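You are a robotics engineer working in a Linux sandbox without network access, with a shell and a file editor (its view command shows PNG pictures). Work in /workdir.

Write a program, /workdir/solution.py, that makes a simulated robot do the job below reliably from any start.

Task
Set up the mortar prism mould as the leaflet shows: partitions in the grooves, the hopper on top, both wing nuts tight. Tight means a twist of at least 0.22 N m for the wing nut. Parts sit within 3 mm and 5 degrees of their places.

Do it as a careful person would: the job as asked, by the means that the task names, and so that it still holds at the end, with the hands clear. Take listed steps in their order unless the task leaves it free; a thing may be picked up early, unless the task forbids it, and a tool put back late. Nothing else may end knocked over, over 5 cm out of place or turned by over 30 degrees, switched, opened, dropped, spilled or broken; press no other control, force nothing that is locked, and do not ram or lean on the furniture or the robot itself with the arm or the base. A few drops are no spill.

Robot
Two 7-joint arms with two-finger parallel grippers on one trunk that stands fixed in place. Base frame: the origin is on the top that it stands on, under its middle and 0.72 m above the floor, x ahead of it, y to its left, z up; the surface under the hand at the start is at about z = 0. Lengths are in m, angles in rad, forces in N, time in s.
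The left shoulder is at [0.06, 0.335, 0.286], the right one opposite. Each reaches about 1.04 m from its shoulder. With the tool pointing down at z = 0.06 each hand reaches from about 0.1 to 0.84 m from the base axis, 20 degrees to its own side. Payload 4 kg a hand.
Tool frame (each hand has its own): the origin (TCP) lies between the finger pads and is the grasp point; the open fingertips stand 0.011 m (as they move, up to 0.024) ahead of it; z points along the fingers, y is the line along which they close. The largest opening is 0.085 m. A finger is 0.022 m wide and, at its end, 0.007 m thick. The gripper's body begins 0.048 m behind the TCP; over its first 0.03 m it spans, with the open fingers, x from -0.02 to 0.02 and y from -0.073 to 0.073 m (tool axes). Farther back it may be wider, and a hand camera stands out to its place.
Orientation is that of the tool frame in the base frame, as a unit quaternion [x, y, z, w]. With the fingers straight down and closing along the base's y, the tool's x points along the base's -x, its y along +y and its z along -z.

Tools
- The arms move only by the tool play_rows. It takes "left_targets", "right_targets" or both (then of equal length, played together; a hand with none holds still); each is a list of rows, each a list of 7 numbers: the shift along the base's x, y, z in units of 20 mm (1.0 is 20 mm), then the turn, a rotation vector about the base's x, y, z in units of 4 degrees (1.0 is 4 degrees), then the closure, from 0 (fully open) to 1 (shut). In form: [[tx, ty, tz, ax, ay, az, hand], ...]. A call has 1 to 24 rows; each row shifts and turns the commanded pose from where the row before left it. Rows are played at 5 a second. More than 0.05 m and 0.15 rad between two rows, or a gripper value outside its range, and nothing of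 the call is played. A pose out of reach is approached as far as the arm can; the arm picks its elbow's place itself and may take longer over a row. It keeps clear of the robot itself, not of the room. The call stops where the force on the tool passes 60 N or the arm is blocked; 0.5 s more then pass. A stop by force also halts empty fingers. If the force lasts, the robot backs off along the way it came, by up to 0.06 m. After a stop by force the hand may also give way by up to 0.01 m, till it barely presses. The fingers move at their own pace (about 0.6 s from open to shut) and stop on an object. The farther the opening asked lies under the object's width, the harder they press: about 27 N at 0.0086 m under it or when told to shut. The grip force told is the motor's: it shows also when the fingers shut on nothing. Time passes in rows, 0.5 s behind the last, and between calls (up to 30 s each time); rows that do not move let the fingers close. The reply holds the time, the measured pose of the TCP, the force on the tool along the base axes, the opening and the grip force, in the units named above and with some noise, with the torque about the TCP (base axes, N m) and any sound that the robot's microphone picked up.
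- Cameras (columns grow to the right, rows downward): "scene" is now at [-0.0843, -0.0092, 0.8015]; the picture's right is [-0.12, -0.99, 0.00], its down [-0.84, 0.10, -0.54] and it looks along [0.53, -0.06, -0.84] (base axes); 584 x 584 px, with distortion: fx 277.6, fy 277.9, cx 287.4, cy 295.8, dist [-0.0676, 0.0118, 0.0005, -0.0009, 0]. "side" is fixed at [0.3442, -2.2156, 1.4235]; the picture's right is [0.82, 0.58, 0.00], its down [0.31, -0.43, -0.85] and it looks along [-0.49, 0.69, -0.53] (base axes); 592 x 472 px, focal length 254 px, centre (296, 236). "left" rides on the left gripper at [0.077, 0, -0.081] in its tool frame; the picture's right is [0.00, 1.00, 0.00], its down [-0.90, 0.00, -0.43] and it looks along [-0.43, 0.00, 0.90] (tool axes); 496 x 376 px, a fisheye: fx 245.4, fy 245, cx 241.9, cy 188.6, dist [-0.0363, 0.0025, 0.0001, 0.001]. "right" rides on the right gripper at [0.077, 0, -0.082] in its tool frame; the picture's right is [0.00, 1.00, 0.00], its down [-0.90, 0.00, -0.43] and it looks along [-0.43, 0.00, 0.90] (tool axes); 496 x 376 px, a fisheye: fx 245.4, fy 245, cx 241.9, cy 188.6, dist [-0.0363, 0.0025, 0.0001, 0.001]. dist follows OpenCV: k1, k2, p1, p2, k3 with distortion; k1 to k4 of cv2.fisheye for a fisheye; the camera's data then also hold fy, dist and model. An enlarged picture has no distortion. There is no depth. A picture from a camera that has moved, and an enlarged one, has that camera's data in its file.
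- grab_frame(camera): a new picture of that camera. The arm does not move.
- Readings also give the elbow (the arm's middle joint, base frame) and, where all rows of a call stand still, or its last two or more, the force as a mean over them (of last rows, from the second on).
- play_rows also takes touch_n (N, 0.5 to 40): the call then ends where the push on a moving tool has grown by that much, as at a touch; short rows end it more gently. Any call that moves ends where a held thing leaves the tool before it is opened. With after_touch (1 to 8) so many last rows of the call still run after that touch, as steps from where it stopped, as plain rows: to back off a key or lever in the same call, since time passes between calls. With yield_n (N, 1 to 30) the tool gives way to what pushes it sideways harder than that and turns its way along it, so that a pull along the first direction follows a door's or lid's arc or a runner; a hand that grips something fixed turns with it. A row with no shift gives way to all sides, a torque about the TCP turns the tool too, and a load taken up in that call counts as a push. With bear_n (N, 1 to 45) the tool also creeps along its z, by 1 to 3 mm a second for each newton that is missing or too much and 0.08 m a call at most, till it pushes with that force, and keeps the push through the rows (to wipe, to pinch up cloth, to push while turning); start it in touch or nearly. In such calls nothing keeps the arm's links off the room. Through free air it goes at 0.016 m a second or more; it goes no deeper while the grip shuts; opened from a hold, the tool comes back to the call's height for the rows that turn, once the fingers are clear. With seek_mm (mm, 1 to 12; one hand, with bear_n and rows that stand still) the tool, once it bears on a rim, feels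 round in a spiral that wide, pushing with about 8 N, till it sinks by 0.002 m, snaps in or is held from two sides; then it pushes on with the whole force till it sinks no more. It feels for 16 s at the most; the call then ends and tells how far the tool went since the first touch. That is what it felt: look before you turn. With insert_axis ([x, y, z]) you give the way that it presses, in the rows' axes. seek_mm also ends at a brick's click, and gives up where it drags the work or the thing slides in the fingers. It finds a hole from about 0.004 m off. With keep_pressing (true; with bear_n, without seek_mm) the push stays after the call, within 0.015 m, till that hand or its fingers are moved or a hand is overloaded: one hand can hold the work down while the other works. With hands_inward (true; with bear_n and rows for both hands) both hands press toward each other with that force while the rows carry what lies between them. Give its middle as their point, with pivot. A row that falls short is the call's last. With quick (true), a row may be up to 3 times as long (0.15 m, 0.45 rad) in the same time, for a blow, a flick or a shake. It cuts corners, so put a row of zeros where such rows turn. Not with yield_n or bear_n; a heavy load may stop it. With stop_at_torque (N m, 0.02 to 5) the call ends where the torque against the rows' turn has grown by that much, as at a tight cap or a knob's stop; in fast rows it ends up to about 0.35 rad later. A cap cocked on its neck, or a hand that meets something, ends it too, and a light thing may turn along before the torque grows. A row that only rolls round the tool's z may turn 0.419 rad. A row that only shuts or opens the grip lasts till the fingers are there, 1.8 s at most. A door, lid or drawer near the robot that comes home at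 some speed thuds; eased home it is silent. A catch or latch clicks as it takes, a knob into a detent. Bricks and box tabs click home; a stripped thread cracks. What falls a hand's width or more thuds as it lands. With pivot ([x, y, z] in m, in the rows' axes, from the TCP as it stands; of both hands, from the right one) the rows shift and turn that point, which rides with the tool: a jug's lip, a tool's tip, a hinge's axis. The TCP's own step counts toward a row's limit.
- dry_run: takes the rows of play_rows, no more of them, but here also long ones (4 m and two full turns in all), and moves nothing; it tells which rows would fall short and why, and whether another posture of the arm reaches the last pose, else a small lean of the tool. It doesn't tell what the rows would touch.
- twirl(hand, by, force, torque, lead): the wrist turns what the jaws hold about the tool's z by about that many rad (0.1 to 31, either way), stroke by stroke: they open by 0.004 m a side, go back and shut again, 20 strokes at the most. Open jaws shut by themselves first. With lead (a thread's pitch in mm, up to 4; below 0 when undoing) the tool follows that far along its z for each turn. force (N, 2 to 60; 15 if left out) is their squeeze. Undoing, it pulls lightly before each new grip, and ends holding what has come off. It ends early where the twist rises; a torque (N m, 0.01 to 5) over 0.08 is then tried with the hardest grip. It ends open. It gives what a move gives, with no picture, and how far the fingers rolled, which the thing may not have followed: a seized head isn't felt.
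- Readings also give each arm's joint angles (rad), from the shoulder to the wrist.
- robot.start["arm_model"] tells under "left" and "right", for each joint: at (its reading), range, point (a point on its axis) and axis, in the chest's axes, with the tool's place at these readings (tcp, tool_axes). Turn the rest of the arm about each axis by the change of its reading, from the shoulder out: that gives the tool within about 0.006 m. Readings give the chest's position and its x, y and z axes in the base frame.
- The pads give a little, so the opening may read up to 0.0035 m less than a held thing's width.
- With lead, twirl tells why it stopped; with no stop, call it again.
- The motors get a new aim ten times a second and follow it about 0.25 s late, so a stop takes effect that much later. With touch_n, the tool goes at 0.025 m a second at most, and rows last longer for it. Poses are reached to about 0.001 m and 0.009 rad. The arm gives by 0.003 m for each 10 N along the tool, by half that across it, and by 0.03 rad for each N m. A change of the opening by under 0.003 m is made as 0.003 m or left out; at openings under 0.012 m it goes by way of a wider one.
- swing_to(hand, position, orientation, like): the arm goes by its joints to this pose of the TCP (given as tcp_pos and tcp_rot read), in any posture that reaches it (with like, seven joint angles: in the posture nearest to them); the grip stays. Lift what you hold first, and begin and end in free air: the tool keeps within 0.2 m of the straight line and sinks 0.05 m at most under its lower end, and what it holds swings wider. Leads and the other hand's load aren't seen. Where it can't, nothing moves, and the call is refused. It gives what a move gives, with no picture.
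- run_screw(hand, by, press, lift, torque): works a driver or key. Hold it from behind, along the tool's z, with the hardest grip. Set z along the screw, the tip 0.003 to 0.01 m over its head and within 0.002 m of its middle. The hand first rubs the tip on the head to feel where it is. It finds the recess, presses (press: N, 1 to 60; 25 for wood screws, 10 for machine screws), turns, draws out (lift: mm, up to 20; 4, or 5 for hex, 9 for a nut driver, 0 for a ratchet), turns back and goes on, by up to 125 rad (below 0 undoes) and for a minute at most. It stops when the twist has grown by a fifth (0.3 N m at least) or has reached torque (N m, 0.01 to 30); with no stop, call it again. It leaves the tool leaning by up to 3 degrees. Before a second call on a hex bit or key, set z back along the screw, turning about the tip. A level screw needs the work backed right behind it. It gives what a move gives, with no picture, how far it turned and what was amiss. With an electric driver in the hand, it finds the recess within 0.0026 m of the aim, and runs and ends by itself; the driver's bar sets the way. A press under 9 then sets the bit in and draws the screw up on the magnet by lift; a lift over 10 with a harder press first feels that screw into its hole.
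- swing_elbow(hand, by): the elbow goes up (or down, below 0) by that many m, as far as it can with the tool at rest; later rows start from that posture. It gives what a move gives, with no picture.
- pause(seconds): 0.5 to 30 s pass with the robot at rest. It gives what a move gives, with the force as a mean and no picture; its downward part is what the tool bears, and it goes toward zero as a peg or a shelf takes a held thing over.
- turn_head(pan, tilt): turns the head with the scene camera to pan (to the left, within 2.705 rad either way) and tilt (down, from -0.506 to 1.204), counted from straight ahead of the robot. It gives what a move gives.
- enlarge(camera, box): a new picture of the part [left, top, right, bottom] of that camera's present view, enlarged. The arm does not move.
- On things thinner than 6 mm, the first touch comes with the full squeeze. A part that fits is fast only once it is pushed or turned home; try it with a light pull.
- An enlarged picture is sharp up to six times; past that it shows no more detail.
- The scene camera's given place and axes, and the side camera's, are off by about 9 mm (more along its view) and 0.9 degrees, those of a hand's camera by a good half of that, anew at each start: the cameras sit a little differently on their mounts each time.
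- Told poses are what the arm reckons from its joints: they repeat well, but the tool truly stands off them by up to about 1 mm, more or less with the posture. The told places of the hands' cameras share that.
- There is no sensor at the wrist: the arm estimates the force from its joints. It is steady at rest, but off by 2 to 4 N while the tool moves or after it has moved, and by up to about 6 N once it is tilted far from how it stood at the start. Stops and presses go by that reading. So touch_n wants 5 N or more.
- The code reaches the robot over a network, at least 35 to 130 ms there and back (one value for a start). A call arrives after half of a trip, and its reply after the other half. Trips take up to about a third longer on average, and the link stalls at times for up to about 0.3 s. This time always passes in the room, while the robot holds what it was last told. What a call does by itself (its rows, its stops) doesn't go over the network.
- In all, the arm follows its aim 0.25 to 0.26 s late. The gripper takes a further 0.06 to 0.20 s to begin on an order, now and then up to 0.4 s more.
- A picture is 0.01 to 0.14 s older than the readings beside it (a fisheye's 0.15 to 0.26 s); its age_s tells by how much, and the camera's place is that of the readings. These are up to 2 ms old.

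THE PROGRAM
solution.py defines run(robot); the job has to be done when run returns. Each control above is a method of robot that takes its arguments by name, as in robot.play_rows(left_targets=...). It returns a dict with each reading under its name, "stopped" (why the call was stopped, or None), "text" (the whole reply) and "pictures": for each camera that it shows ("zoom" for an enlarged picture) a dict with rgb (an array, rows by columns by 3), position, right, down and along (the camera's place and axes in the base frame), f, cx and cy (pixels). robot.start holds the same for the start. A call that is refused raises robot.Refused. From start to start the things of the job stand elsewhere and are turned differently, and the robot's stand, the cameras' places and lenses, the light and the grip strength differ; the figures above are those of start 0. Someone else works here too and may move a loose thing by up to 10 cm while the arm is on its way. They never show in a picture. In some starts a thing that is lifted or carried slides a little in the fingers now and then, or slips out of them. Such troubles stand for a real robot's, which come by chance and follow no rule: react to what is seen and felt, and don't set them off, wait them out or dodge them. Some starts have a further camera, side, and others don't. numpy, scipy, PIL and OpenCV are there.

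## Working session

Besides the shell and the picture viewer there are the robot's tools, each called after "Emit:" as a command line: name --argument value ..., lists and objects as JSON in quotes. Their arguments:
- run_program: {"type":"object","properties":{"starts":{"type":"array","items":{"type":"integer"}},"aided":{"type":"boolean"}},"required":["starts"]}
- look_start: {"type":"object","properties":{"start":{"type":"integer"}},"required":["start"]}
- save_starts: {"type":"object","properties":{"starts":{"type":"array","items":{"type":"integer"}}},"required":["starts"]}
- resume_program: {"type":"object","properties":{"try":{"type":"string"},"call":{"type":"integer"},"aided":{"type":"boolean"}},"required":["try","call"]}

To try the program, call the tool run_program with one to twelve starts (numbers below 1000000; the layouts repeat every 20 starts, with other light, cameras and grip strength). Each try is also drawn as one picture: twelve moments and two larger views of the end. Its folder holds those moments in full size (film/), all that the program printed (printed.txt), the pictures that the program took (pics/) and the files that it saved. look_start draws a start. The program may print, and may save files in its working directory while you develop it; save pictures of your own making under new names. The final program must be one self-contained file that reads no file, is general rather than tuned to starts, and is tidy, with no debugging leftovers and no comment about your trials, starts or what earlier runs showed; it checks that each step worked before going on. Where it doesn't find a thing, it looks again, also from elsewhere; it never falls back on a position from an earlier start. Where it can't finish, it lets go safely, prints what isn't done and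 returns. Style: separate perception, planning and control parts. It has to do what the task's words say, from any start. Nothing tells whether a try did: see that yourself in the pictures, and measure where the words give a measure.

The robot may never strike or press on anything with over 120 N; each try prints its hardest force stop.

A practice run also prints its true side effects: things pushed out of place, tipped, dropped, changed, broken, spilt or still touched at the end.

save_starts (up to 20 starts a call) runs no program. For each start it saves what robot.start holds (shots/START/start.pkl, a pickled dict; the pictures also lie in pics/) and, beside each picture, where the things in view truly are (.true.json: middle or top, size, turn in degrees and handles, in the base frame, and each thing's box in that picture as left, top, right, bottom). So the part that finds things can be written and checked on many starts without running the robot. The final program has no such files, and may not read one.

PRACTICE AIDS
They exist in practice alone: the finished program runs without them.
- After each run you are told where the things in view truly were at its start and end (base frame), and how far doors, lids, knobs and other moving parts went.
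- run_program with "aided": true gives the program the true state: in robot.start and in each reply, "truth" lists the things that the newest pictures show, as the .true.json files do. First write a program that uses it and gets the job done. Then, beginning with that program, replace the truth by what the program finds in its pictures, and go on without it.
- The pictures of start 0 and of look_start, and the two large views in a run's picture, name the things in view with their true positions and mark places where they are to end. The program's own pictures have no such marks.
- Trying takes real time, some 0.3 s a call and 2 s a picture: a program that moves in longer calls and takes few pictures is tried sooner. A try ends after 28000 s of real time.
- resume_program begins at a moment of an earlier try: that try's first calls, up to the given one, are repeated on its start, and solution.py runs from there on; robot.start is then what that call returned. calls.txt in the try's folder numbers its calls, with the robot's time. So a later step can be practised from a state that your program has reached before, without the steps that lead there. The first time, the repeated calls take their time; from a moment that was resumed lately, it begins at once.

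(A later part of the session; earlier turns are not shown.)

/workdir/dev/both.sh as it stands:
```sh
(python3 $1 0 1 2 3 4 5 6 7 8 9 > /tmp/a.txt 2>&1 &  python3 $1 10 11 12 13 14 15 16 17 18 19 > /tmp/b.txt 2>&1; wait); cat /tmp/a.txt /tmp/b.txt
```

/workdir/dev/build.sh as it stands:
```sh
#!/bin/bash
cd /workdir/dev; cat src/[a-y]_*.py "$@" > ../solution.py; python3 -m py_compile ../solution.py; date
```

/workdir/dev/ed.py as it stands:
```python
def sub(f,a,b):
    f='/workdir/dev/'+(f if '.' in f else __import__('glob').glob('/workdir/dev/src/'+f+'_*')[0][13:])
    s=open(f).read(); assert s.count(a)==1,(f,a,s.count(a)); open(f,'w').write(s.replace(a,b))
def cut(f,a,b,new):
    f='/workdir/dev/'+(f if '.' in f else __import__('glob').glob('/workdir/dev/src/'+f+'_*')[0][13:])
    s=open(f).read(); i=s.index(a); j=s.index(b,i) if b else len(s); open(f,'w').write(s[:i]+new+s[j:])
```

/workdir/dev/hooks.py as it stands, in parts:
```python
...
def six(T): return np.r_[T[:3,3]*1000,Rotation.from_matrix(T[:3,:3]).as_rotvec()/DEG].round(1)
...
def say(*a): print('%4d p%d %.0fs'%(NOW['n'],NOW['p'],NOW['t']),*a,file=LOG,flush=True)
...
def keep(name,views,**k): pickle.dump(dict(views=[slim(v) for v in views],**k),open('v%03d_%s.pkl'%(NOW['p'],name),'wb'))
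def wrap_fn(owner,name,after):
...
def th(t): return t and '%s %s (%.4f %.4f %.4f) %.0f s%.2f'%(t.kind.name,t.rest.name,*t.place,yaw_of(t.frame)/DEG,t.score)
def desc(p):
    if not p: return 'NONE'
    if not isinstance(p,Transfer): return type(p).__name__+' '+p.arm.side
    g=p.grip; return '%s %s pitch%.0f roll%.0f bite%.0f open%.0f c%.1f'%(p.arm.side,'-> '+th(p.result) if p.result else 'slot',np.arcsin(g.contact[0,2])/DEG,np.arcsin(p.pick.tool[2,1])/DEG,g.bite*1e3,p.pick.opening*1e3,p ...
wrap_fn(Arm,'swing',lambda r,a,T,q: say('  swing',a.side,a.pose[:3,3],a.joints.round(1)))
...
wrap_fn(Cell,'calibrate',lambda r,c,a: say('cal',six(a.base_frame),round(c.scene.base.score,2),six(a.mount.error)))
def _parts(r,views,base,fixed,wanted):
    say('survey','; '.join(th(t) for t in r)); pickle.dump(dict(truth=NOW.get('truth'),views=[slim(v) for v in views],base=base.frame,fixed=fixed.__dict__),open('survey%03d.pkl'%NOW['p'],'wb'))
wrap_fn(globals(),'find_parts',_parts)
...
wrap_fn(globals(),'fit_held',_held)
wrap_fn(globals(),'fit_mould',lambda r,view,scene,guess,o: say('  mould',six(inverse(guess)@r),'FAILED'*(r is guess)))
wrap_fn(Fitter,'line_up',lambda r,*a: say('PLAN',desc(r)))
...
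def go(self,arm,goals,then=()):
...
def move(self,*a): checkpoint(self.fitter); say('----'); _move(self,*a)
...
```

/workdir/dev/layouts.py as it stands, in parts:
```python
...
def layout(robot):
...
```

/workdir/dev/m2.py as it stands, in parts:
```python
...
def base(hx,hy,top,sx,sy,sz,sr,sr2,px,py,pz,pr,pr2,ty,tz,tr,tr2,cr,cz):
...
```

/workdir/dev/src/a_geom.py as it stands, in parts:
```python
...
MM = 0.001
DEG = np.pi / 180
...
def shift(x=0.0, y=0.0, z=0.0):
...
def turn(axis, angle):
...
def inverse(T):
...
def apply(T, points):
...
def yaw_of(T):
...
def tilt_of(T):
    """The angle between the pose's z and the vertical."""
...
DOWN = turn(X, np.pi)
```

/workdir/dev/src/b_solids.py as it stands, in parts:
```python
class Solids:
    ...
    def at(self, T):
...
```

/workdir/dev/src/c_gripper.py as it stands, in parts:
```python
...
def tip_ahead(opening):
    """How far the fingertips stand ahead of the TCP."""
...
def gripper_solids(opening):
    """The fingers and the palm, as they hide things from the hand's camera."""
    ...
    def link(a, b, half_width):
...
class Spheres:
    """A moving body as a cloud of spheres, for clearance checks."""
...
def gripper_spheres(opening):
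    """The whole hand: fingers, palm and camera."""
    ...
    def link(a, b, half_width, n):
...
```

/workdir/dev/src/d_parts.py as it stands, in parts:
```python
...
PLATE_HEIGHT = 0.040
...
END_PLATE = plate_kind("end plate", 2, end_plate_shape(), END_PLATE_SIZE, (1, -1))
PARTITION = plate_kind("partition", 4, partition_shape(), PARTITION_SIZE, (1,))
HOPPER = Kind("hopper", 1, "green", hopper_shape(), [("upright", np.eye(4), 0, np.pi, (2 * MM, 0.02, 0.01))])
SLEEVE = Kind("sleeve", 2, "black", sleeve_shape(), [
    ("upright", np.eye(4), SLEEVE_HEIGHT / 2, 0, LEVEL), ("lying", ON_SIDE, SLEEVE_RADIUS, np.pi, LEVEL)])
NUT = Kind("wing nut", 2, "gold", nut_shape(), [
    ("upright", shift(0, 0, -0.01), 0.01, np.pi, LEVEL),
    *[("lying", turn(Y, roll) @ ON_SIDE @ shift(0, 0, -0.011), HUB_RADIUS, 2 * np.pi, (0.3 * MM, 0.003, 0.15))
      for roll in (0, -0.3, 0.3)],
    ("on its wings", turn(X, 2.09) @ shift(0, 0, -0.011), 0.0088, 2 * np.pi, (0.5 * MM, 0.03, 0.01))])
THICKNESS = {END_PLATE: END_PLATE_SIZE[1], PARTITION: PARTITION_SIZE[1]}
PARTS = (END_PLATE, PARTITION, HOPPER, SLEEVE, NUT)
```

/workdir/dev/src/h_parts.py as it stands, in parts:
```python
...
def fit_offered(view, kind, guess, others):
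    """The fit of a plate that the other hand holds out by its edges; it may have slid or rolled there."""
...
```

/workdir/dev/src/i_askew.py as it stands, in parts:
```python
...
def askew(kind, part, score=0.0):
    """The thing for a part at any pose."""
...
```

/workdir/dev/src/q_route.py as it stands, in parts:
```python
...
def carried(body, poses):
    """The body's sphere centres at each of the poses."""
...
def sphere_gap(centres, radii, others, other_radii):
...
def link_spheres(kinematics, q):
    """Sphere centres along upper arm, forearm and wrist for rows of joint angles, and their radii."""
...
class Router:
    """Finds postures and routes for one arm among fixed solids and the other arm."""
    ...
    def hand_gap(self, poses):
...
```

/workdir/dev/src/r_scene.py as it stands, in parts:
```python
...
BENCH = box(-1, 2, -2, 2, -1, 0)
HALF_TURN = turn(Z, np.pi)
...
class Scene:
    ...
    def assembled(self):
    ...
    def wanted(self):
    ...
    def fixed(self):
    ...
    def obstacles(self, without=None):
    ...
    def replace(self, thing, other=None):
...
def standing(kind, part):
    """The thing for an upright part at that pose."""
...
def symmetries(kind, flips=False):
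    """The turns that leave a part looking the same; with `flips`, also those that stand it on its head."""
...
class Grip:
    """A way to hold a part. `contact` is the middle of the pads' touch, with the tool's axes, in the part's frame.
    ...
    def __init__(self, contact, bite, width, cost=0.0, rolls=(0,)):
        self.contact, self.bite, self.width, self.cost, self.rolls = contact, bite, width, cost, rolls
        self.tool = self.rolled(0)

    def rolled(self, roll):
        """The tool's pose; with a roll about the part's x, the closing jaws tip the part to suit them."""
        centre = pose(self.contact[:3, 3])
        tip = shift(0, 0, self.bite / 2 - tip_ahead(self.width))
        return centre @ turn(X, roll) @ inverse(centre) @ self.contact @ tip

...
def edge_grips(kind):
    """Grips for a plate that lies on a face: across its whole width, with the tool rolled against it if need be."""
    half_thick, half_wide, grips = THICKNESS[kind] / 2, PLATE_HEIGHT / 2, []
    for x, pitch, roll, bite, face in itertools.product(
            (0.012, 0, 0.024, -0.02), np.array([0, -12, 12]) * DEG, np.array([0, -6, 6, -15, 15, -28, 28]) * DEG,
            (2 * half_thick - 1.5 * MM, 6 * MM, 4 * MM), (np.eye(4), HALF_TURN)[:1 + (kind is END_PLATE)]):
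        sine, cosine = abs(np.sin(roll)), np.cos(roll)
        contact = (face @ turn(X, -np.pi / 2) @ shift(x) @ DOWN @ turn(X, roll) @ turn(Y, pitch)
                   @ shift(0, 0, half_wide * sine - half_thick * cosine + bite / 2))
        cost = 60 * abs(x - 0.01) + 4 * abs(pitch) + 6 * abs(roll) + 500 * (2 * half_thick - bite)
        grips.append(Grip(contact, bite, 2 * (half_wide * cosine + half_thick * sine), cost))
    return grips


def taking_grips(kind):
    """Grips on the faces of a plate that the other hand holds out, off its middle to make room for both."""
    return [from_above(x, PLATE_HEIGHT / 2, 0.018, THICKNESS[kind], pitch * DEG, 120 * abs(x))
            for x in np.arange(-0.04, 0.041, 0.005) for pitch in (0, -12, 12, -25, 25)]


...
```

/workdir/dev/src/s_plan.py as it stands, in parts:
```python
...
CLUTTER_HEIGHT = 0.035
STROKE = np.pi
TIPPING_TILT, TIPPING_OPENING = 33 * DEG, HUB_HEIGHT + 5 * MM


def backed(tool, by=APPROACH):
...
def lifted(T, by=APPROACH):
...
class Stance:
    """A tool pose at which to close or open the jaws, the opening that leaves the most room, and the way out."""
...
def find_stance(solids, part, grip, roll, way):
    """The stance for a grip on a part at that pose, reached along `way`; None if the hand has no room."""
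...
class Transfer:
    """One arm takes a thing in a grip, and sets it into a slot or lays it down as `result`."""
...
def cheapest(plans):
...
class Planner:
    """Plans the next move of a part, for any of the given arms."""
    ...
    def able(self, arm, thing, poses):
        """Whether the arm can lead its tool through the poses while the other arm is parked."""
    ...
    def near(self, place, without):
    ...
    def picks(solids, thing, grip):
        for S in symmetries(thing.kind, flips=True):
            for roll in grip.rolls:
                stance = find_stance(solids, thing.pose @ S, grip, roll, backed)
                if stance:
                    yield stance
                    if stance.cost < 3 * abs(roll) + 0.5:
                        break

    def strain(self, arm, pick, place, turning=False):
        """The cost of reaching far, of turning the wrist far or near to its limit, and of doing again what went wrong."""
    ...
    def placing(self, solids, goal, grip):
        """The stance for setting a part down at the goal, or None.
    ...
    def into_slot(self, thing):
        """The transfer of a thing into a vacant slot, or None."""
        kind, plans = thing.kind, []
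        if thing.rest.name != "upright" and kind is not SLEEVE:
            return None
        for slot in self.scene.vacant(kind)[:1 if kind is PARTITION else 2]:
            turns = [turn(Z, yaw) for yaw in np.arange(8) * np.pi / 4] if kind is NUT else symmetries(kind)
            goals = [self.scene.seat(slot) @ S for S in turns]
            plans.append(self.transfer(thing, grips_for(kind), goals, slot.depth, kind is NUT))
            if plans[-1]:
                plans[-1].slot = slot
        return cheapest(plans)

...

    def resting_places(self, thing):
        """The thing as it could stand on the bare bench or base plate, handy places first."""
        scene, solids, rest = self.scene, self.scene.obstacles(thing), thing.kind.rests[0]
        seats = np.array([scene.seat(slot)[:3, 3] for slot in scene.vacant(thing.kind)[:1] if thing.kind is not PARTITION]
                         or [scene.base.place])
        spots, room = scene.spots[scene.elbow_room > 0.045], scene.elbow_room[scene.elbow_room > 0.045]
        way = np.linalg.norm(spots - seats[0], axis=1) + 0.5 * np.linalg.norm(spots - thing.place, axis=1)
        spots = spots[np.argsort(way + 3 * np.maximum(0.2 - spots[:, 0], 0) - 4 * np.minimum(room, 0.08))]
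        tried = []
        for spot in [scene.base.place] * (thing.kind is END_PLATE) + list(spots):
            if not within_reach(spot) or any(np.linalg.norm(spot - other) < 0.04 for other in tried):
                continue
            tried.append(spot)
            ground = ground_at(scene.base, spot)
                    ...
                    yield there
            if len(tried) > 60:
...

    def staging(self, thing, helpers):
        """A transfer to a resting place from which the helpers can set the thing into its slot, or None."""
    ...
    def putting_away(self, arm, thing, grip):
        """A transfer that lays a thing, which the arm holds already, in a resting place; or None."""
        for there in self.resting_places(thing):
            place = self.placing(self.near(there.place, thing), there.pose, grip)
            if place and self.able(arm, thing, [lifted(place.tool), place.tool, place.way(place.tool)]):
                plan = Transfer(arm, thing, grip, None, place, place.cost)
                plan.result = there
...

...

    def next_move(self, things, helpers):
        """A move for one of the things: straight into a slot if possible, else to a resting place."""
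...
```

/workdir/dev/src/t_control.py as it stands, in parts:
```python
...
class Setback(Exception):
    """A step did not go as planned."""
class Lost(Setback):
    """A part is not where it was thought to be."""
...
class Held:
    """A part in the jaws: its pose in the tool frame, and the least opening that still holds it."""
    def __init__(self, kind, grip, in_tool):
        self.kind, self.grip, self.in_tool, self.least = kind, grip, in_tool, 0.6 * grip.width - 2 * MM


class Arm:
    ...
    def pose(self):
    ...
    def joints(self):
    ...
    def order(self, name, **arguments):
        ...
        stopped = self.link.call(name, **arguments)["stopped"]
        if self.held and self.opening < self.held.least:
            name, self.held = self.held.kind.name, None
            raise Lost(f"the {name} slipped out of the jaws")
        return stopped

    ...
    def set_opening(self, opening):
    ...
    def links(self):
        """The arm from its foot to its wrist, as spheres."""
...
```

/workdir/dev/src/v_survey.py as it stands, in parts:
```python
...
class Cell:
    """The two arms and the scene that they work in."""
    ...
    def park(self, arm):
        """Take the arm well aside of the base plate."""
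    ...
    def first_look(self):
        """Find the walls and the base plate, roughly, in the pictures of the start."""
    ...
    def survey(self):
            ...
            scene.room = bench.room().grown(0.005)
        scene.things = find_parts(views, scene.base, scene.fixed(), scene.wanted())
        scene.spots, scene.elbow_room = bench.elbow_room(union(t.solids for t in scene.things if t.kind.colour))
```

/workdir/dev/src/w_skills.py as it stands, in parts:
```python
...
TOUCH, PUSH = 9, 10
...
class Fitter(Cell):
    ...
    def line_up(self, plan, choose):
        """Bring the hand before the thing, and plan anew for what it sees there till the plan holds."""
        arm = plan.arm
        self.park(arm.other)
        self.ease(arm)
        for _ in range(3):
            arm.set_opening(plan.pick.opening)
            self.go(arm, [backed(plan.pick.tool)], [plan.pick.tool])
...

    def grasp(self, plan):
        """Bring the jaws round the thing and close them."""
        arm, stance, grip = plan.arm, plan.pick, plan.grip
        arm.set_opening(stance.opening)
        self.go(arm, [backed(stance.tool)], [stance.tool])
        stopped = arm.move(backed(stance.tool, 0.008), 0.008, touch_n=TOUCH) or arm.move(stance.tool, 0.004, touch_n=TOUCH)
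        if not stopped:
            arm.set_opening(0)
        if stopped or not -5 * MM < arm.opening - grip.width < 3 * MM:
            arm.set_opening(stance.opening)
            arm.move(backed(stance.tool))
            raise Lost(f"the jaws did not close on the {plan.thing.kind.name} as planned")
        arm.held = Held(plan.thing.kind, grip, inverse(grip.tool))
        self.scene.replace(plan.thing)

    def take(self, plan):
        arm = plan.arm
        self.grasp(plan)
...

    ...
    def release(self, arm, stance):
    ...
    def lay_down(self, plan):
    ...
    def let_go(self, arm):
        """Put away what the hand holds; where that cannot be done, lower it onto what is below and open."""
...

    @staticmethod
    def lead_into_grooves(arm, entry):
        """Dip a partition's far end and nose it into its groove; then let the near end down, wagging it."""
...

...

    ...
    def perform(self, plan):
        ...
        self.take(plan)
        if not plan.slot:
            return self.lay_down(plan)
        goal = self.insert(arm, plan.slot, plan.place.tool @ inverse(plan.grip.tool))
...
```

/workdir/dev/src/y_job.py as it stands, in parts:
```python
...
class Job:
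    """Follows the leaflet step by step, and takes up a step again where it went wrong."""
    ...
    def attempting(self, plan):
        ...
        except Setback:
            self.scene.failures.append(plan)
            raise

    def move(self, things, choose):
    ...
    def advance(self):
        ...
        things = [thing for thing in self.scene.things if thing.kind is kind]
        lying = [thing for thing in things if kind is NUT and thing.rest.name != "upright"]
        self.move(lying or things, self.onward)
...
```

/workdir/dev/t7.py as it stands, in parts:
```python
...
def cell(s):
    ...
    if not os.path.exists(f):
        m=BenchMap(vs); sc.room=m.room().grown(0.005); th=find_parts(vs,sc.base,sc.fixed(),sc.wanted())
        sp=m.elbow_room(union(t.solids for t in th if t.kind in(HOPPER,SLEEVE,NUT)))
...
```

```bash
cd /workdir/dev; export OMP_NUM_THREADS=1; cat > /tmp/e.py <<'EOF'
from ed import *
sub('r','(0.012, 0, 0.024, -0.02), np.array','(0.016, -0.016, 0, 0.03, -0.03), np.array')
sub('r','cost = 60 * abs(x - 0.01) +','cost = 60 * abs(abs(x) - 0.016) +')
sub('r','''            for x in np.arange(-0.04, 0.041, 0.005) for pitch in (0, -12, 12, -25, 25)]''','''            for x in np.arange(-0.04, 0.041, 0.0025) for pitch in (0, -12, 12)]''')
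sub('r','''        self.tool = self.rolled(0)
''','''        self.tool = self.rolled(0)

    @property
    def across(self):
        """Whether the jaws close along the part's z, as on the edges of a plate."""
        return abs(self.contact[2, 1]) > 0.7
''')
sub('s','''        for S in symmetries(thing.kind, flips=True):
            for roll in grip.rolls:
                stance = find_stance(solids, thing.pose @ S, grip, roll, backed)
''','''        for S in symmetries(thing.kind, flips=True):
            lean = tilt_of(thing.pose @ S @ grip.tool @ DOWN) if grip.across else tilt_of(thing.pose @ S)
            if thing.kind in THICKNESS and lean > MOST_LEAN:
                continue
            for roll in grip.rolls[:None if thing.rest.name == "upright" else 7]:
                stance = find_stance(solids, thing.pose @ S, grip, roll, backed)
''')
sub('s','STROKE = np.pi\n','STROKE = np.pi\nMOST_LEAN, OFFER_TILT, HANDS_APART = 58 * DEG, 45 * DEG, 8 * MM\n')
sub('s','''        if thing.rest.name != "upright" and kind is not SLEEVE:''','''        if thing.rest.name != "upright" and kind not in (HOPPER, SLEEVE):''')
sub('s','''    def resting_places(self, thing):
        """The thing as it could stand on the bare bench or base plate, handy places first."""
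        scene, solids, rest = self.scene, self.scene.obstacles(thing), thing.kind.rests[0]''','''    def resting_places(self, thing, flat=False):
        """The thing as it could stand, or lie flat, on the bare bench or base plate; handy places first."""
        scene, solids, rest = self.scene, self.scene.obstacles(thing), thing.kind.rests[flat]''')
sub('s','''        for there in self.resting_places(thing):
            place = self.placing(self.near(there.place, thing), there.pose, grip)
            if place and self.able(arm, thing, [lifted(place.tool), place.tool, place.way(place.tool)]):
''','''        flat = grip.across and thing.kind in THICKNESS
        for there in self.resting_places(thing, flat):
            if flat and (there.pose @ grip.tool)[2, 2] > 0:
                there = askew(thing.kind, there.pose @ HALF_TURN)
            place = self.placing(self.near(there.place, thing), there.pose, grip)
            if place and self.able(arm, thing, [lifted(place.tool), place.tool, place.way(place.tool)]):
''')
cut('s','    def next_move(self',None,'''    def by_the_edges(self, thing):
        """The first half of a handover: the transfer that takes a fallen plate by its edges; or None."""
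        solids, best = self.near(thing.place, thing), None
        for grip in sorted(edge_grips(thing.kind), key=lambda grip: grip.cost):
            if best and best.cost < grip.cost + 3:
                break
            plans = [Transfer(arm, thing, grip, pick, None, grip.cost + pick.cost / 2 + self.strain(arm, pick.tool, pick.tool))
                     for pick in self.picks(solids, thing, grip) for arm in self.arms]
            best = cheapest([best] + [p for p in plans if (not best or p.cost < best.cost)
                                      and self.able(p.arm, thing, [backed(p.pick.tool), p.pick.tool, lifted(p.pick.tool)])])
        return best

    def taking_over(self, giver, tool, links):
        """The other arm's transfer for the plate that the giver holds out, with its tool and links there; or None."""
        taker, kind, solids = giver.other, giver.held.kind, BENCH + self.scene.obstacles()
        part, opening = tool @ giver.held.in_tool, round(THICKNESS[kind] + 0.018, 3)
        hand = gripper_spheres(opening) + gripper_spheres(THICKNESS[kind])
        jaws = (gripper_spheres(PLATE_HEIGHT) + gripper_spheres(PLATE_HEIGHT + 0.012)).at(tool)
        router = Router(taker.kinematics, solids, links, gripper_spheres(opening))
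        for grip in sorted(taking_grips(kind), key=lambda grip: grip.cost):
            for S in symmetries(PARTITION, flips=True):
                T = part @ S @ grip.tool
                if (T[2, 2] < -0.4 and sphere_gap(carried(hand, [T, backed(T, 0.03)]), hand.radii, jaws.centres, jaws.radii).min()
                        > HANDS_APART and len(router.postures(backed(T), [T]))):
                    if kind is END_PLATE and S[1, 1] < 0:
                        grip = Grip(HALF_TURN @ grip.contact, grip.bite, grip.width)
                    return Transfer(taker, standing(kind, T @ inverse(grip.tool)), grip, Stance(T, opening, backed), None, grip.cost)
        return None

    def offers(self, giver):
        """Tool poses at which the giver can hold out its plate, aslant, so that the other arm can take it by its faces."""
        side, (x, y, _) = np.sign(giver.kinematics.shoulder[1]), self.scene.base.place
        router = Router(giver.kinematics, BENCH + self.scene.obstacles(), Spheres([-X], 0), giver.hand())
        for aside, height, ahead, yaw in itertools.product((0.22, -0.22, 0), (0.14, 0.19), (0.03, 0.1), (0, np.pi)):
            part = shift(x + ahead, y + aside, height) @ turn(X, -side * OFFER_TILT) @ DOWN @ turn(Z, yaw)
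            roll = np.arcsin(giver.held.in_tool[2, 2]) * np.sign(giver.held.in_tool[1, 2])
            tool = part @ turn(X, roll / 2)
            postures = router.postures(tool, [backed(tool)]) if router.hand_gap([tool])[0] > 0.03 else ()
            if len(postures):
                centres, radii, _ = link_spheres(giver.kinematics, postures[:1])
                if self.taking_over(giver, tool, Spheres(centres[0], radii)):
                    yield tool

    def next_move(self, things, helpers):
        """A move for one of the things: straight into a slot if possible, else to a resting place or to the other hand."""
        fallen = [thing for thing in things if thing.kind in THICKNESS and thing.rest.name != "upright"]
        return (cheapest(self.into_slot(thing) for thing in things)
                or next(filter(None, (self.staging(thing, helpers) for thing in things)), None)
                or cheapest(self.by_the_edges(thing) for thing in fallen))
''')
# --- control
sub('t','''        self.kind, self.grip, self.in_tool, self.least = kind, grip, in_tool, 0.6 * grip.width - 2 * MM''','''        self.kind, self.grip, self.in_tool = kind, grip, in_tool
        self.least = 0.6 * THICKNESS.get(kind, grip.width) - 2 * MM''')
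sub('t','''        if self.held and self.opening < self.held.least:
            name, self.held = self.held.kind.name, None
            raise Lost(f"the {name} slipped out of the jaws")
''','''        for arm in (self, self.other):
            if arm.held and arm.opening < arm.held.least:
                name, arm.held = arm.held.kind.name, None
                raise Lost(f"the {name} slipped out of the jaws")
''')
sub('v','scene.fixed(), scene.wanted())','scene.fixed(), scene.wanted(), scene.mishaps)')
cut('w','    def grasp(self, plan):','    def take(self, plan):','''    def grasp(self, plan):
        """Bring the jaws round the thing and close them. They may come down on what it lies on, if that leaves a hold."""
        arm, stance, grip = plan.arm, plan.pick, plan.grip
        stopped = arm.move(backed(stance.tool, 0.008), 0.008, touch_n=TOUCH) or arm.move(stance.tool, 0.004, touch_n=TOUCH)
        short = (inverse(arm.pose) @ stance.tool)[2, 3]
        if stopped and plan.thing.rest.name == "askew" and short < grip.bite - 2 * MM:
            stopped = arm.move(backed(arm.pose, 1.5 * MM + tip_ahead(grip.width) - tip_ahead(stance.opening)))
        if not stopped:
            arm.set_opening(0)
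        if stopped or not -5 * MM < arm.opening - grip.width < 3 * MM:
            arm.set_opening(stance.opening)
            arm.move(backed(stance.tool))
            raise Lost(f"the jaws did not close on the {plan.thing.kind.name} as planned")
        arm.held = Held(plan.thing.kind, grip, inverse(grip.tool))
        self.scene.replace(plan.thing)

''')
sub('w','''        arm = plan.arm
        self.grasp(plan)
''','''        arm = plan.arm
        arm.set_opening(plan.pick.opening)
        self.go(arm, [backed(plan.pick.tool)], [plan.pick.tool])
        self.grasp(plan)
''')
sub('w','''    @staticmethod
    def lead_into_grooves''','''    def hand_over(self, giver):
        """Pass a plate that is held by its edges to the other hand, which takes it by its faces."""
        taker, planner = giver.other, Planner(self.scene, self.arms)
        offers = list(itertools.islice(planner.offers(giver), 2))
        self.go(giver, offers)
        for look in (True, False):
            plan = planner.taking_over(giver, giver.pose, giver.links())
            if not plan:
                raise Setback("the other hand cannot take the plate over")
            taker.set_opening(plan.pick.opening)
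            self.go(taker, [backed(plan.pick.tool)])
            say('  offer',giver.side,six(giver.pose),giver.joints.round(1),taker.joints.round(1),six(plan.grip.tool))
            if look:
                taker.rest(1)
                view = taker.look(apply(giver.part, giver.held.kind.shape.points))
                fit = fit_offered(view, giver.held.kind, giver.part, gripper_solids(giver.opening).at(giver.pose))
                if fit.support < 0.4:
                    raise Setback("the plate does not show in the hand that offers it")
                giver.held.in_tool = inverse(giver.pose) @ fit.pose
        self.grasp(plan)
        say('  taken',six(inverse(plan.pick.tool)@taker.pose),taker.force,giver.force)
        self.release(giver, Stance(giver.pose, PLATE_HEIGHT + 0.012, backed))
        self.park(giver)

    @staticmethod
    def lead_into_grooves''')
sub('w','''        if not plan.slot:
            return self.lay_down(plan)''','''        if not plan.place:
            return self.hand_over(arm)
        if not plan.slot:
            return self.lay_down(plan)''')
sub('y','''            self.scene.failures.append(plan)
''','''            self.scene.failures.append(plan)
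            self.scene.mishaps += [plan.thing.place, plan.arm.pose[:3, 3]]
''')
sub('y','''        lying = [thing for thing in things if kind is NUT and thing.rest.name != "upright"]''','''        lying = [thing for thing in things if kind is not SLEEVE and thing.rest.name != "upright"]''')
sub('hooks.py','def _parts(r,views,base,fixed,wanted):','def _parts(r,views,base,fixed,wanted,mishaps):')
sub('hooks.py','fixed=fixed.__dict__),open','fixed=fixed.__dict__,mishaps=mishaps,wanted=[wanted[k] for k in PARTS]),open')
sub('hooks.py',"'-> '+th(p.result) if p.result else 'slot'","'-> '+th(p.result) if p.result else 'slot' if p.place else 'edges'")
sub('hooks.py',"wrap_fn(globals(),'fit_mould'","""def _off(r,view,kind,guess,others): say('  offered',six(inverse(guess)@r.pose),round(r.support,2),r.count); keep('offer',[view],kind=kind.name,guess=guess,others=others.__dict__)
wrap_fn(globals(),'fit_offered',_off)
wrap_fn(globals(),'fit_mould'""")
sub('t7.py','sc.fixed(),sc.wanted())','sc.fixed(),sc.wanted(),[])')
EOF
python3 - < /tmp/e.py; cat > t12.py <<'EOF'
from t7 import *
for s in map(int,sys.argv[1:]):
    sc,arms=cell(s); P=Planner(sc,arms); t0=time.time(); o=[]
    for t in sc.things:
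        if t.rest.name=='flat':
            p=P.next_move([t],arms); o.append('flat %s y%.0f: %s'%(t.place.round(3),yaw_of(t.frame)/DEG,p and (p.arm.side,p.place,six(p.grip.tool),p.grip.bite,p.pick.opening,round(p.cost,1))))
    for arm in arms:
        for g in sorted(edge_grips(END_PLATE),key=lambda g:g.cost)[:2]+[[g for g in edge_grips(END_PLATE) if abs(g.contact[2,2])>.4][k] for k in (0,6)]:
            arm.held=Held(END_PLATE,g,inverse(g.tool)); T=next(P.offers(arm),None)
            o.append(arm.side[0]+('(%.2f %.2f %.2f %d)'%(*(T[:3,3]-sc.base.place),np.sign(T[0,0])) if T is not None else 'NONE'))
        arm.held=None
    print(s,'%.0fs'%(time.time()-t0),*o,flush=True)
EOF
time bash both.sh t12.py
```

```text
0 22s l(0.10 -0.22 0.14 1) l(0.10 -0.22 0.14 1) l(0.10 -0.22 0.14 -1) l(0.10 -0.22 0.14 1) r(0.03 -0.22 0.14 1) r(0.03 -0.22 0.14 1) r(0.10 0.22 0.14 1) r(0.10 0.22 0.14 -1)
1 24s l(0.10 -0.22 0.14 1) l(0.10 -0.22 0.14 1) l(0.10 -0.22 0.14 -1) l(0.10 -0.22 0.14 1) r(0.03 -0.22 0.14 1) r(0.03 -0.22 0.14 1) r(0.10 0.22 0.14 1) r(0.10 0.22 0.14 -1)
2 30s l(0.10 -0.22 0.14 1) l(0.10 -0.22 0.14 1) l(0.10 -0.22 0.14 -1) l(0.10 -0.22 0.14 1) r(0.03 -0.22 0.14 1) r(0.03 -0.22 0.14 1) r(0.10 0.22 0.14 1) r(0.10 0.22 0.14 -1)
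3 29s l(0.10 -0.22 0.14 1) l(0.10 -0.22 0.14 1) l(0.10 -0.22 0.14 -1) l(0.10 -0.22 0.14 1) r(0.03 -0.22 0.14 1) r(0.03 -0.22 0.14 1) r(0.10 0.22 0.14 1) r(0.10 0.22 0.14 -1)
4 30s l(0.10 -0.22 0.14 1) l(0.10 -0.22 0.14 1) l(0.10 -0.22 0.14 -1) l(0.10 -0.22 0.14 1) r(0.03 -0.22 0.14 1) r(0.03 -0.22 0.14 1) r(0.10 0.22 0.14 1) r(0.10 0.22 0.14 -1)
5 30s l(0.10 -0.22 0.14 1) l(0.10 -0.22 0.14 1) l(0.10 -0.22 0.14 -1) l(0.10 -0.22 0.14 1) r(0.03 -0.22 0.14 1) r(0.03 -0.22 0.14 1) r(0.10 0.22 0.14 1) r(0.10 0.22 0.14 -1)
6 29s l(0.10 -0.22 0.14 1) l(0.10 -0.22 0.14 1) l(0.10 -0.22 0.14 -1) l(0.10 -0.22 0.14 1) r(0.03 -0.22 0.14 1) r(0.03 -0.22 0.14 1) r(0.10 0.22 0.14 1) r(0.10 0.22 0.14 -1)
7 30s l(0.10 -0.22 0.14 1) l(0.10 -0.22 0.14 1) l(0.10 -0.22 0.14 -1) l(0.10 -0.22 0.14 1) r(0.03 -0.22 0.14 1) r(0.03 -0.22 0.14 1) r(0.10 0.22 0.14 1) r(0.10 0.22 0.14 -1)
8 29s l(0.10 -0.22 0.14 1) l(0.10 -0.22 0.14 1) l(0.10 -0.22 0.14 -1) l(0.10 -0.22 0.14 1) r(0.03 -0.22 0.14 1) r(0.03 -0.22 0.14 1) r(0.10 0.22 0.14 1) r(0.10 0.22 0.14 -1)
9 31s flat [0.374 0.57  0.008] y-142: ('left', None, array([16.  , 16.87, -1.77, 84.  ,  0.  ,  0.  ]), np.float64(0.0085), np.float64(0.057), np.float64(3.5)) l(0.10 -0.22 0.14 1) l(0.10 -0.22 0.14 1) l(0.10 -0.22 0.14 -1) l(0.10 -0.22 0.14 1) r(0.03 -0.22 0.14 1) r(0.03 -0.22 0.14 1) r(0.10 0.22 0.14 1) r(0.10 0.22 0.14 -1)
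10 22s l(0.10 -0.22 0.14 1) l(0.10 -0.22 0.14 1) l(0.10 -0.22 0.14 -1) l(0.10 -0.22 0.14 1) r(0.03 -0.22 0.14 1) r(0.03 -0.22 0.14 1) r(0.10 0.22 0.14 1) r(0.10 0.22 0.14 -1)
11 26s l(0.10 -0.22 0.14 1) l(0.10 -0.22 0.14 1) l(0.10 -0.22 0.14 -1) l(0.10 -0.22 0.14 1) r(0.03 -0.22 0.14 1) r(0.03 -0.22 0.14 1) r(0.10 0.22 0.14 1) r(0.10 0.22 0.14 -1)
12 30s l(0.10 -0.22 0.14 1) l(0.10 -0.22 0.14 1) l(0.10 -0.22 0.14 -1) l(0.10 -0.22 0.14 1) r(0.03 -0.22 0.14 1) r(0.03 -0.22 0.14 1) r(0.10 0.22 0.14 1) r(0.10 0.22 0.14 -1)
13 31s l(0.10 -0.22 0.14 1) l(0.10 -0.22 0.14 1) l(0.10 -0.22 0.14 -1) l(0.10 -0.22 0.14 1) r(0.03 -0.22 0.14 1) r(0.03 -0.22 0.14 1) r(0.10 0.22 0.14 1) r(0.10 0.22 0.14 -1)
14 30s l(0.10 -0.22 0.14 1) l(0.10 -0.22 0.14 1) l(0.10 -0.22 0.14 -1) l(0.10 -0.22 0.14 1) r(0.03 -0.22 0.14 1) r(0.03 -0.22 0.14 1) r(0.10 0.22 0.14 1) r(0.10 0.22 0.14 -1)
15 30s l(0.10 -0.22 0.14 1) l(0.10 -0.22 0.14 1) l(0.10 -0.22 0.14 -1) l(0.10 -0.22 0.14 1) r(0.03 -0.22 0.14 1) r(0.03 -0.22 0.14 1) r(0.10 0.22 0.14 1) r(0.10 0.22 0.14 -1)
16 30s l(0.10 -0.22 0.14 1) l(0.10 -0.22 0.14 1) l(0.10 -0.22 0.14 -1) l(0.10 -0.22 0.14 1) r(0.03 -0.22 0.14 1) r(0.03 -0.22 0.14 1) r(0.10 0.22 0.14 1) r(0.10 0.22 0.14 -1)
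17 31s l(0.10 -0.22 0.14 1) l(0.10 -0.22 0.14 1) l(0.10 -0.22 0.14 -1) l(0.10 -0.22 0.14 1) r(0.03 -0.22 0.14 1) r(0.03 -0.22 0.14 1) r(0.10 0.22 0.14 1) r(0.10 0.22 0.14 -1)
18 31s flat [0.34  0.565 0.004] y0: ('left', None, array([16.  , 21.69,  0.  , 90.  ,  0.  ,  0.  ]), 0.006, np.float64(0.056), np.float64(3.6)) l(0.10 -0.22 0.14 1) l(0.10 -0.22 0.14 1) l(0.10 -0.22 0.14 -1) l(0.10 -0.22 0.14 1) r(0.03 -0.22 0.14 1) r(0.03 -0.22 0.14 1) r(0.10 0.22 0.14 1) r(0.10 0.22 0.14 -1)
19 31s l(0.10 -0.22 0.14 1) l(0.10 -0.22 0.14 1) l(0.10 -0.22 0.14 -1) l(0.10 -0.22 0.14 1) r(0.03 -0.22 0.14 1) r(0.03 -0.22 0.14 1) r(0.10 0.22 0.14 1) r(0.10 0.22 0.14 -1)
real	4m52.765s
user	9m24.359s
sys	0m0.976s
```

```bash
cd /workdir/dev; cat layouts.py | cut -c1-300; cat > inject.py <<'EOF'
INJECT={}; RNG=[np.random.default_rng(0)]
_travel=Arm.travel
def travel(self,poses,still_clear):
    k=self.held and self.held.kind.name
    if k and INJECT.get(k) and len(poses)>2:
        INJECT[k]-=1; n=RNG[0].integers(0,len(poses)+1)
        if n: _travel(self,poses[:n],still_clear)
        say('INJECT',k,n,len(poses),six(self.part)); held,self.held=self.held,None
        self.set_opening(self.opening+.008); self.rest(2); self.held=held; self.set_opening(0)
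    return _travel(self,poses,still_clear)
Arm.travel=travel
_survey=Cell.survey
def survey(self):
    _survey(self)
    if 'truth' in self.link.robot.start and self.scene.mishaps:
        seen={}
        for k,x in sorted(NOW['truth'].items()):
            if k[0]>NOW['p']-14 and 'roller' not in x['name'] and 'leaflet' not in x['name']: seen[(x['name'],tuple(np.round(x['centre'],2)))]=x
        for x in seen.values():
            t=min([t for t in self.scene.things+self.scene.assembled()[1:] if t.kind.name in x['name']],key=lambda t:np.linalg.norm(t.place-x['centre']),default=None)
            e=t and (t.place-x['centre']+(0,0,.014*(t.kind is HOPPER)))*1e3
            if t is None or np.abs(e[:2]).max()>5 or abs(e[2])>5+8*(t.kind is NUT) or x.get('tilt') and 'plate' in x['name']: say('  TRUE',x['name'],x['centre'],x['yaw'],x.get('tilt'),t and (t.rest.name,e.round()))
Cell.survey=survey
EOF
cat > p14.py <<'EOF'
LIMIT=560
_jrun=Job.run
def jrun(self):
    global LIMIT
    L=layout(self.fitter.link.robot); RNG[0]=np.random.default_rng(L); f=self.fitter
    if L in (9,18):
        f.first_look(); f.survey(); self.surveyed=True
        self.move([t for t in f.scene.things if t.rest.name=='flat'],lambda things,arms: Planner(f.scene,arms).by_the_edges(things[0]))
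        for arm in self.arms: f.let_go(arm)
        return
    INJECT.update({'end plate':2} if L%2 else {'partition':2}); LIMIT=480 if L%2 else 560
    _jrun(self)
Job.run=jrun
EOF
./build.sh hooks.py layouts.py inject.py p14.py
```

```text
HOPPERS= {0: [0.473, -0.386], 1: [0.356, -0.428], 2: [0.352, -0.32], 3: [0.427, -0.37], 4: [0.319, -0.387], 5: [0.398, -0.375], 6: [0.264, -0.324], 7: [0.372, -0.408], 8: [0.38, -0.373], 9: [0.249, -0.144], 10: [0.284, -0.379], 11: [0.258, -0.172], 12: [0.308, -0.31], 13: [0.426, -0.358], 14: [0.318
def layout(robot):
    c=[x['centre'][:2] for x in robot.start['truth'] if 'hopper' in x['name']][0]
    return min(HOPPERS,key=lambda s:np.hypot(*np.subtract(HOPPERS[s],c)))
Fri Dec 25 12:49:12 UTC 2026
```

Emit:
run_program --starts '[9,18,3,17,10,14]' --aided true

```text
start 9: the program ran to its end; ended at 93 s after 68 calls; force stops 0; side effects: none; picture: runs/050_start9/film.png
truly, at the start (base frame, m): partition plate middle [0.356, 0.265, 0.02], turned -3.0 degrees; partition plate middle [0.481, 0.451, 0.023], turned -171.0 degrees; partition plate middle [0.372, 0.569, 0.008], turned 38.0 degrees; partition plate middle [0.338, 0.386, 0.025], turned 0.0 degrees; grooved end plate middle [0.338, 0.342, 0.025], turned -90.0 degrees; grooved end plate middle [0.338, 0.298, 0.025], turned -90.0 degrees; filling hopper middle [0.249, -0.144, 0.014], turned 4.0 degrees; clamp sleeve middle [0.5, 0.268, 0.013], turned 171.0 degrees; clamp sleeve middle [0.467, 0.204, 0.013], turned 18.0 degrees; wing nut middle [0.477, -0.17, 0.009], turned 171.0 degrees; wing nut middle [0.474, 0.071, 0.009], turned 175.0 degrees; leaflet middle [0.632, 0.168, 0.133], turned -91.0 degrees
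truly, at the end (base frame, m): partition plate middle [0.356, 0.265, 0.02], turned -3.0 degrees; partition plate middle [0.481, 0.451, 0.023], turned -171.0 degrees; partition plate middle [0.372, 0.569, 0.008], turned 38.0 degrees; partition plate middle [0.338, 0.386, 0.025], turned 0.0 degrees; grooved end plate middle [0.338, 0.342, 0.025], turned -90.0 degrees; grooved end plate middle [0.338, 0.298, 0.025], turned -90.0 degrees; filling hopper middle [0.249, -0.144, 0.014], turned 4.0 degrees; clamp sleeve middle [0.5, 0.268, 0.013], turned 171.0 degrees; clamp sleeve middle [0.467, 0.204, 0.013], turned 18.0 degrees; wing nut middle [0.477, -0.17, 0.009], turned 171.0 degrees; wing nut middle [0.474, 0.071, 0.009], turned 175.0 degrees; steel roller middle [0.295, -0.355, 0.021], turned -90.0 degrees; steel roller middle [0.451, -0.355, 0.021], turned -90.0 degrees; steel roller middle [0.295, -0.417, 0.021], turned -90.0 degrees; steel roller middle [0.451, -0.417, 0.021], turned -90.0 degrees; steel roller middle [0.295, -0.479, 0.021], turned -90.0 degrees

start 18: the program ran to its end; ended at 112 s after 71 calls; force stops 0; side effects: none; picture: runs/050_start18/film.png
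truly, at the start (base frame, m): partition plate middle [0.337, 0.567, 0.005], turned 1.0 degrees; partition plate middle [0.333, 0.496, 0.025], turned -2.0 degrees; partition plate middle [0.341, 0.407, 0.025], turned -1.0 degrees; partition plate middle [0.152, 0.495, 0.02], turned 165.0 degrees; grooved end plate middle [0.338, 0.342, 0.025], turned -90.0 degrees; grooved end plate middle [0.338, 0.298, 0.025], turned -90.0 degrees; filling hopper middle [0.274, -0.172, 0.014], turned 5.0 degrees; clamp sleeve middle [0.435, -0.05, 0.013], turned -130.0 degrees; clamp sleeve middle [0.492, 0.179, 0.013], turned -175.0 degrees; wing nut middle [0.479, 0.267, 0.009], turned 145.0 degrees; wing nut middle [0.501, 0.051, 0.009], turned -32.0 degrees; leaflet middle [0.647, 0.158, 0.133], turned -90.0 degrees
truly, at the end (base frame, m): partition plate middle [0.337, 0.567, 0.005], turned 1.0 degrees; partition plate middle [0.333, 0.496, 0.025], turned -2.0 degrees; partition plate middle [0.341, 0.407, 0.025], turned -1.0 degrees; partition plate middle [0.152, 0.495, 0.02], turned 165.0 degrees; grooved end plate middle [0.338, 0.342, 0.025], turned -90.0 degrees; grooved end plate middle [0.338, 0.298, 0.025], turned -90.0 degrees; filling hopper middle [0.274, -0.172, 0.014], turned 5.0 degrees; clamp sleeve middle [0.435, -0.05, 0.013], turned -130.0 degrees; clamp sleeve middle [0.492, 0.179, 0.013], turned -175.0 degrees; wing nut middle [0.479, 0.267, 0.009], turned 145.0 degrees; wing nut middle [0.501, 0.051, 0.009], turned -32.0 degrees; steel roller middle [0.295, -0.355, 0.021], turned -90.0 degrees; steel roller middle [0.451, -0.355, 0.021], turned -90.0 degrees; steel roller middle [0.295, -0.417, 0.021], turned -90.0 degrees; steel roller middle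 [0.451, -0.417, 0.021], turned -90.0 degrees; steel roller middle [0.295, -0.479, 0.021], turned -90.0 degrees

start 3: the program ran to its end; ended at 315 s after 157 calls; force stops 0; side effects: none; picture: runs/050_start3/film.png
truly, at the start (base frame, m): partition plate middle [0.267, 0.381, 0.02], turned -149.0 degrees; partition plate middle [0.288, 0.274, 0.025], turned 0.0 degrees; partition plate middle [0.442, 0.3, 0.02], turned 101.0 degrees; partition plate middle [0.288, 0.186, 0.025], turned 0.0 degrees; grooved end plate middle [0.242, 0.065, 0.02], turned -93.0 degrees; grooved end plate middle [0.288, 0.098, 0.025], turned -90.0 degrees; filling hopper middle [0.427, -0.37, 0.014], turned 179.0 degrees; clamp sleeve middle [0.461, -0.089, 0.013], turned -61.0 degrees; clamp sleeve middle [0.443, 0.146, 0.013], turned -80.0 degrees; wing nut middle [0.429, 0.016, 0.009], turned -10.0 degrees; wing nut middle [0.398, -0.177, 0.009], turned 79.0 degrees; leaflet middle [0.597, -0.042, 0.133], turned -90.0 degrees
truly, at the end (base frame, m): partition plate middle [0.267, 0.381, 0.02], turned -149.0 degrees; partition plate middle [0.288, 0.274, 0.025], turned 0.0 degrees; partition plate middle [0.442, 0.3, 0.02], turned 101.0 degrees; partition plate middle [0.288, 0.186, 0.025], turned 0.0 degrees; grooved end plate middle [0.242, 0.057, 0.021], turned -90.0 degrees; grooved end plate middle [0.289, 0.087, 0.021], turned -90.0 degrees; filling hopper middle [0.427, -0.37, 0.014], turned 179.0 degrees; clamp sleeve middle [0.461, -0.089, 0.013], turned -61.0 degrees; clamp sleeve middle [0.443, 0.146, 0.013], turned -80.0 degrees; wing nut middle [0.429, 0.016, 0.009], turned -10.0 degrees; wing nut middle [0.224, -0.332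, 0.013], turned 178.0 degrees; steel roller middle [0.401, -0.555, 0.021], turned -90.0 degrees; steel roller middle [0.245, -0.555, 0.021], turned -90.0 degrees; steel roller middle [0.401, -0.617, 0.021], turned -90.0 degrees; steel roller middle [0.245, -0.617, 0.021], turned -90.0 degrees; brake roller middle [0.401, -0.679, 0.021], turned -90.0 degrees

start 17: the program ran to its end; ended at 204 s after 107 calls; force stops 0; side effects: pm end1 is still touched; picture: runs/050_start17/film.png
truly, at the start (base frame, m): partition plate middle [0.51, 0.283, 0.02], turned 101.0 degrees; partition plate middle [0.338, 0.324, 0.025], turned 0.0 degrees; partition plate middle [0.418, 0.428, 0.02], turned -30.0 degrees; partition plate middle [0.3, 0.261, 0.025], turned -179.0 degrees; grooved end plate middle [0.338, 0.192, 0.025], turned -90.0 degrees; grooved end plate middle [0.338, 0.148, 0.025], turned -90.0 degrees; filling hopper middle [0.35, -0.35, 0.014], turned -171.0 degrees; clamp sleeve middle [0.508, 0.167, 0.013], turned -65.0 degrees; clamp sleeve middle [0.489, -0.011, 0.013], turned -70.0 degrees; wing nut middle [0.455, 0.071, 0.009], turned 21.0 degrees; wing nut middle [0.459, -0.101, 0.009], turned -28.0 degrees; leaflet middle [0.647, 0.047, 0.133], turned -91.0 degrees
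truly, at the end (base frame, m): partition plate middle [0.51, 0.283, 0.02], turned 101.0 degrees; partition plate middle [0.338, 0.324, 0.025], turned 0.0 degrees; partition plate middle [0.418, 0.428, 0.02], turned -30.0 degrees; partition plate middle [0.3, 0.261, 0.025], turned -179.0 degrees; grooved end plate middle [0.334, -0.129, 0.032], turned -90.0 degrees; grooved end plate middle [0.337, 0.147, 0.089], turned -90.0 degrees; filling hopper middle [0.35, -0.35, 0.014], turned -171.0 degrees; clamp sleeve middle [0.508, 0.167, 0.013], turned -65.0 degrees; clamp sleeve middle [0.489, -0.011, 0.013], turned -70.0 degrees; wing nut middle [0.455, 0.071, 0.009], turned 21.0 degrees; wing nut middle [0.459, -0.101, 0.009], turned -28.0 degrees; steel roller middle [0.295, -0.505, 0.021], turned -90.0 degrees; steel roller middle [0.451, -0.505, 0.021], turned -90.0 degrees; steel roller middle [0.295, -0.567, 0.021], turned -90.0 degrees; leaflet middle [0.647, 0.047, 0.133], turned -91.0 degrees; steel roller middle [0.451, -0.567, 0.021], turned -90.0 degrees

start 10: the program ran to its end; ended at 363 s after 202 calls; force stops 0; side effects: none; picture: runs/050_start10/film.png
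truly, at the start (base frame, m): partition plate middle [0.338, 0.318, 0.025], turned 0.0 degrees; partition plate middle [0.245, 0.41, 0.02], turned -3.0 degrees; partition plate middle [0.338, 0.23, 0.025], turned 0.0 degrees; partition plate middle [0.484, 0.261, 0.02], turned 91.0 degrees; grooved end plate middle [0.338, 0.142, 0.025], turned -90.0 degrees; grooved end plate middle [0.338, 0.098, 0.025], turned -90.0 degrees; filling hopper middle [0.284, -0.379, 0.014], turned 1.0 degrees; clamp sleeve middle [0.497, 0.111, 0.013], turned 21.0 degrees; clamp sleeve middle [0.467, 0.026, 0.013], turned -151.0 degrees; wing nut middle [0.499, -0.115, 0.009], turned 153.0 degrees; wing nut middle [0.415, -0.268, 0.009], turned 14.0 degrees; leaflet middle [0.65, -0.016, 0.133], turned -90.0 degrees; steel roller middle [0.451, -0.555, 0.021], turned -90.0 degrees; steel roller middle [0.295, -0.555, 0.021], turned -90.0 degrees
truly, at the end (base frame, m): partition plate middle [0.2, -0.028, 0.011], turned -78.0 degrees; partition plate middle [0.245, 0.41, 0.02], turned -3.0 degrees; partition plate middle [0.338, 0.23, 0.025], turned 0.0 degrees; partition plate middle [0.484, 0.261, 0.02], turned 91.0 degrees; grooved end plate middle [0.334, -0.005, 0.032], turned 90.0 degrees; grooved end plate middle [0.333, -0.179, 0.032], turned -90.0 degrees; filling hopper middle [0.284, -0.379, 0.014], turned 1.0 degrees; clamp sleeve middle [0.497, 0.111, 0.013], turned 21.0 degrees; clamp sleeve middle [0.467, 0.026, 0.013], turned -151.0 degrees; wing nut middle [0.499, -0.115, 0.009], turned 153.0 degrees; wing nut middle [0.415, -0.268, 0.009], turned 14.0 degrees; steel roller middle [0.451, -0.555, 0.021], turned -90.0 degrees; steel roller middle [0.295,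 -0.555, 0.021], turned -90.0 degrees; steel roller middle [0.451, -0.617, 0.021], turned -90.0 degrees; steel roller middle [0.295, -0.617, 0.021], turned -90.0 degrees; brake roller middle [0.451, -0.679, 0.021], turned -90.0 degrees

start 14: the program ran to its end; ended at 333 s after 209 calls; force stops 0; side effects: none; picture: runs/050_start14/film.png
truly, at the start (base frame, m): partition plate middle [0.17, 0.35, 0.02], turned 81.0 degrees; partition plate middle [0.441, 0.496, 0.02], turned 13.0 degrees; partition plate middle [0.338, 0.33, 0.025], turned 0.0 degrees; partition plate middle [0.337, 0.285, 0.025], turned 0.0 degrees; grooved end plate middle [0.338, 0.242, 0.025], turned -90.0 degrees; grooved end plate middle [0.338, 0.198, 0.025], turned -90.0 degrees; filling hopper middle [0.318, -0.323, 0.014], turned 170.0 degrees; clamp sleeve middle [0.564, 0.381, 0.013], turned 4.0 degrees; clamp sleeve middle [0.488, -0.012, 0.013], turned -177.0 degrees; wing nut middle [0.502, 0.288, 0.009], turned 166.0 degrees; wing nut middle [0.465, 0.087, 0.009], turned -165.0 degrees; leaflet middle [0.642, 0.05, 0.133], turned -90.0 degrees
truly, at the end (base frame, m): partition plate middle [0.17, 0.35, 0.02], turned 81.0 degrees; partition plate middle [0.441, 0.496, 0.02], turned 13.0 degrees; partition plate middle [0.334, 0.34, 0.019], turned 4.0 degrees; partition plate middle [0.337, 0.285, 0.025], turned 0.0 degrees; grooved end plate middle [0.334, -0.079, 0.032], turned -90.0 degrees; grooved end plate middle [0.333, 0.095, 0.032], turned 90.0 degrees; filling hopper middle [0.318, -0.323, 0.014], turned 170.0 degrees; clamp sleeve middle [0.564, 0.381, 0.013], turned 4.0 degrees; clamp sleeve middle [0.488, -0.012, 0.013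], turned -177.0 degrees; wing nut middle [0.502, 0.288, 0.009], turned 166.0 degrees; wing nut middle [0.465, 0.087, 0.009], turned -165.0 degrees; steel roller middle [0.451, -0.455, 0.021], turned -90.0 degrees; steel roller middle [0.295, -0.455, 0.021], turned -90.0 degrees; steel roller middle [0.451, -0.517, 0.021], turned -90.0 degrees; steel roller middle [0.295, -0.517, 0.021], turned -90.0 degrees; brake roller middle [0.451, -0.579, 0.021], turned -90.0 degrees
```

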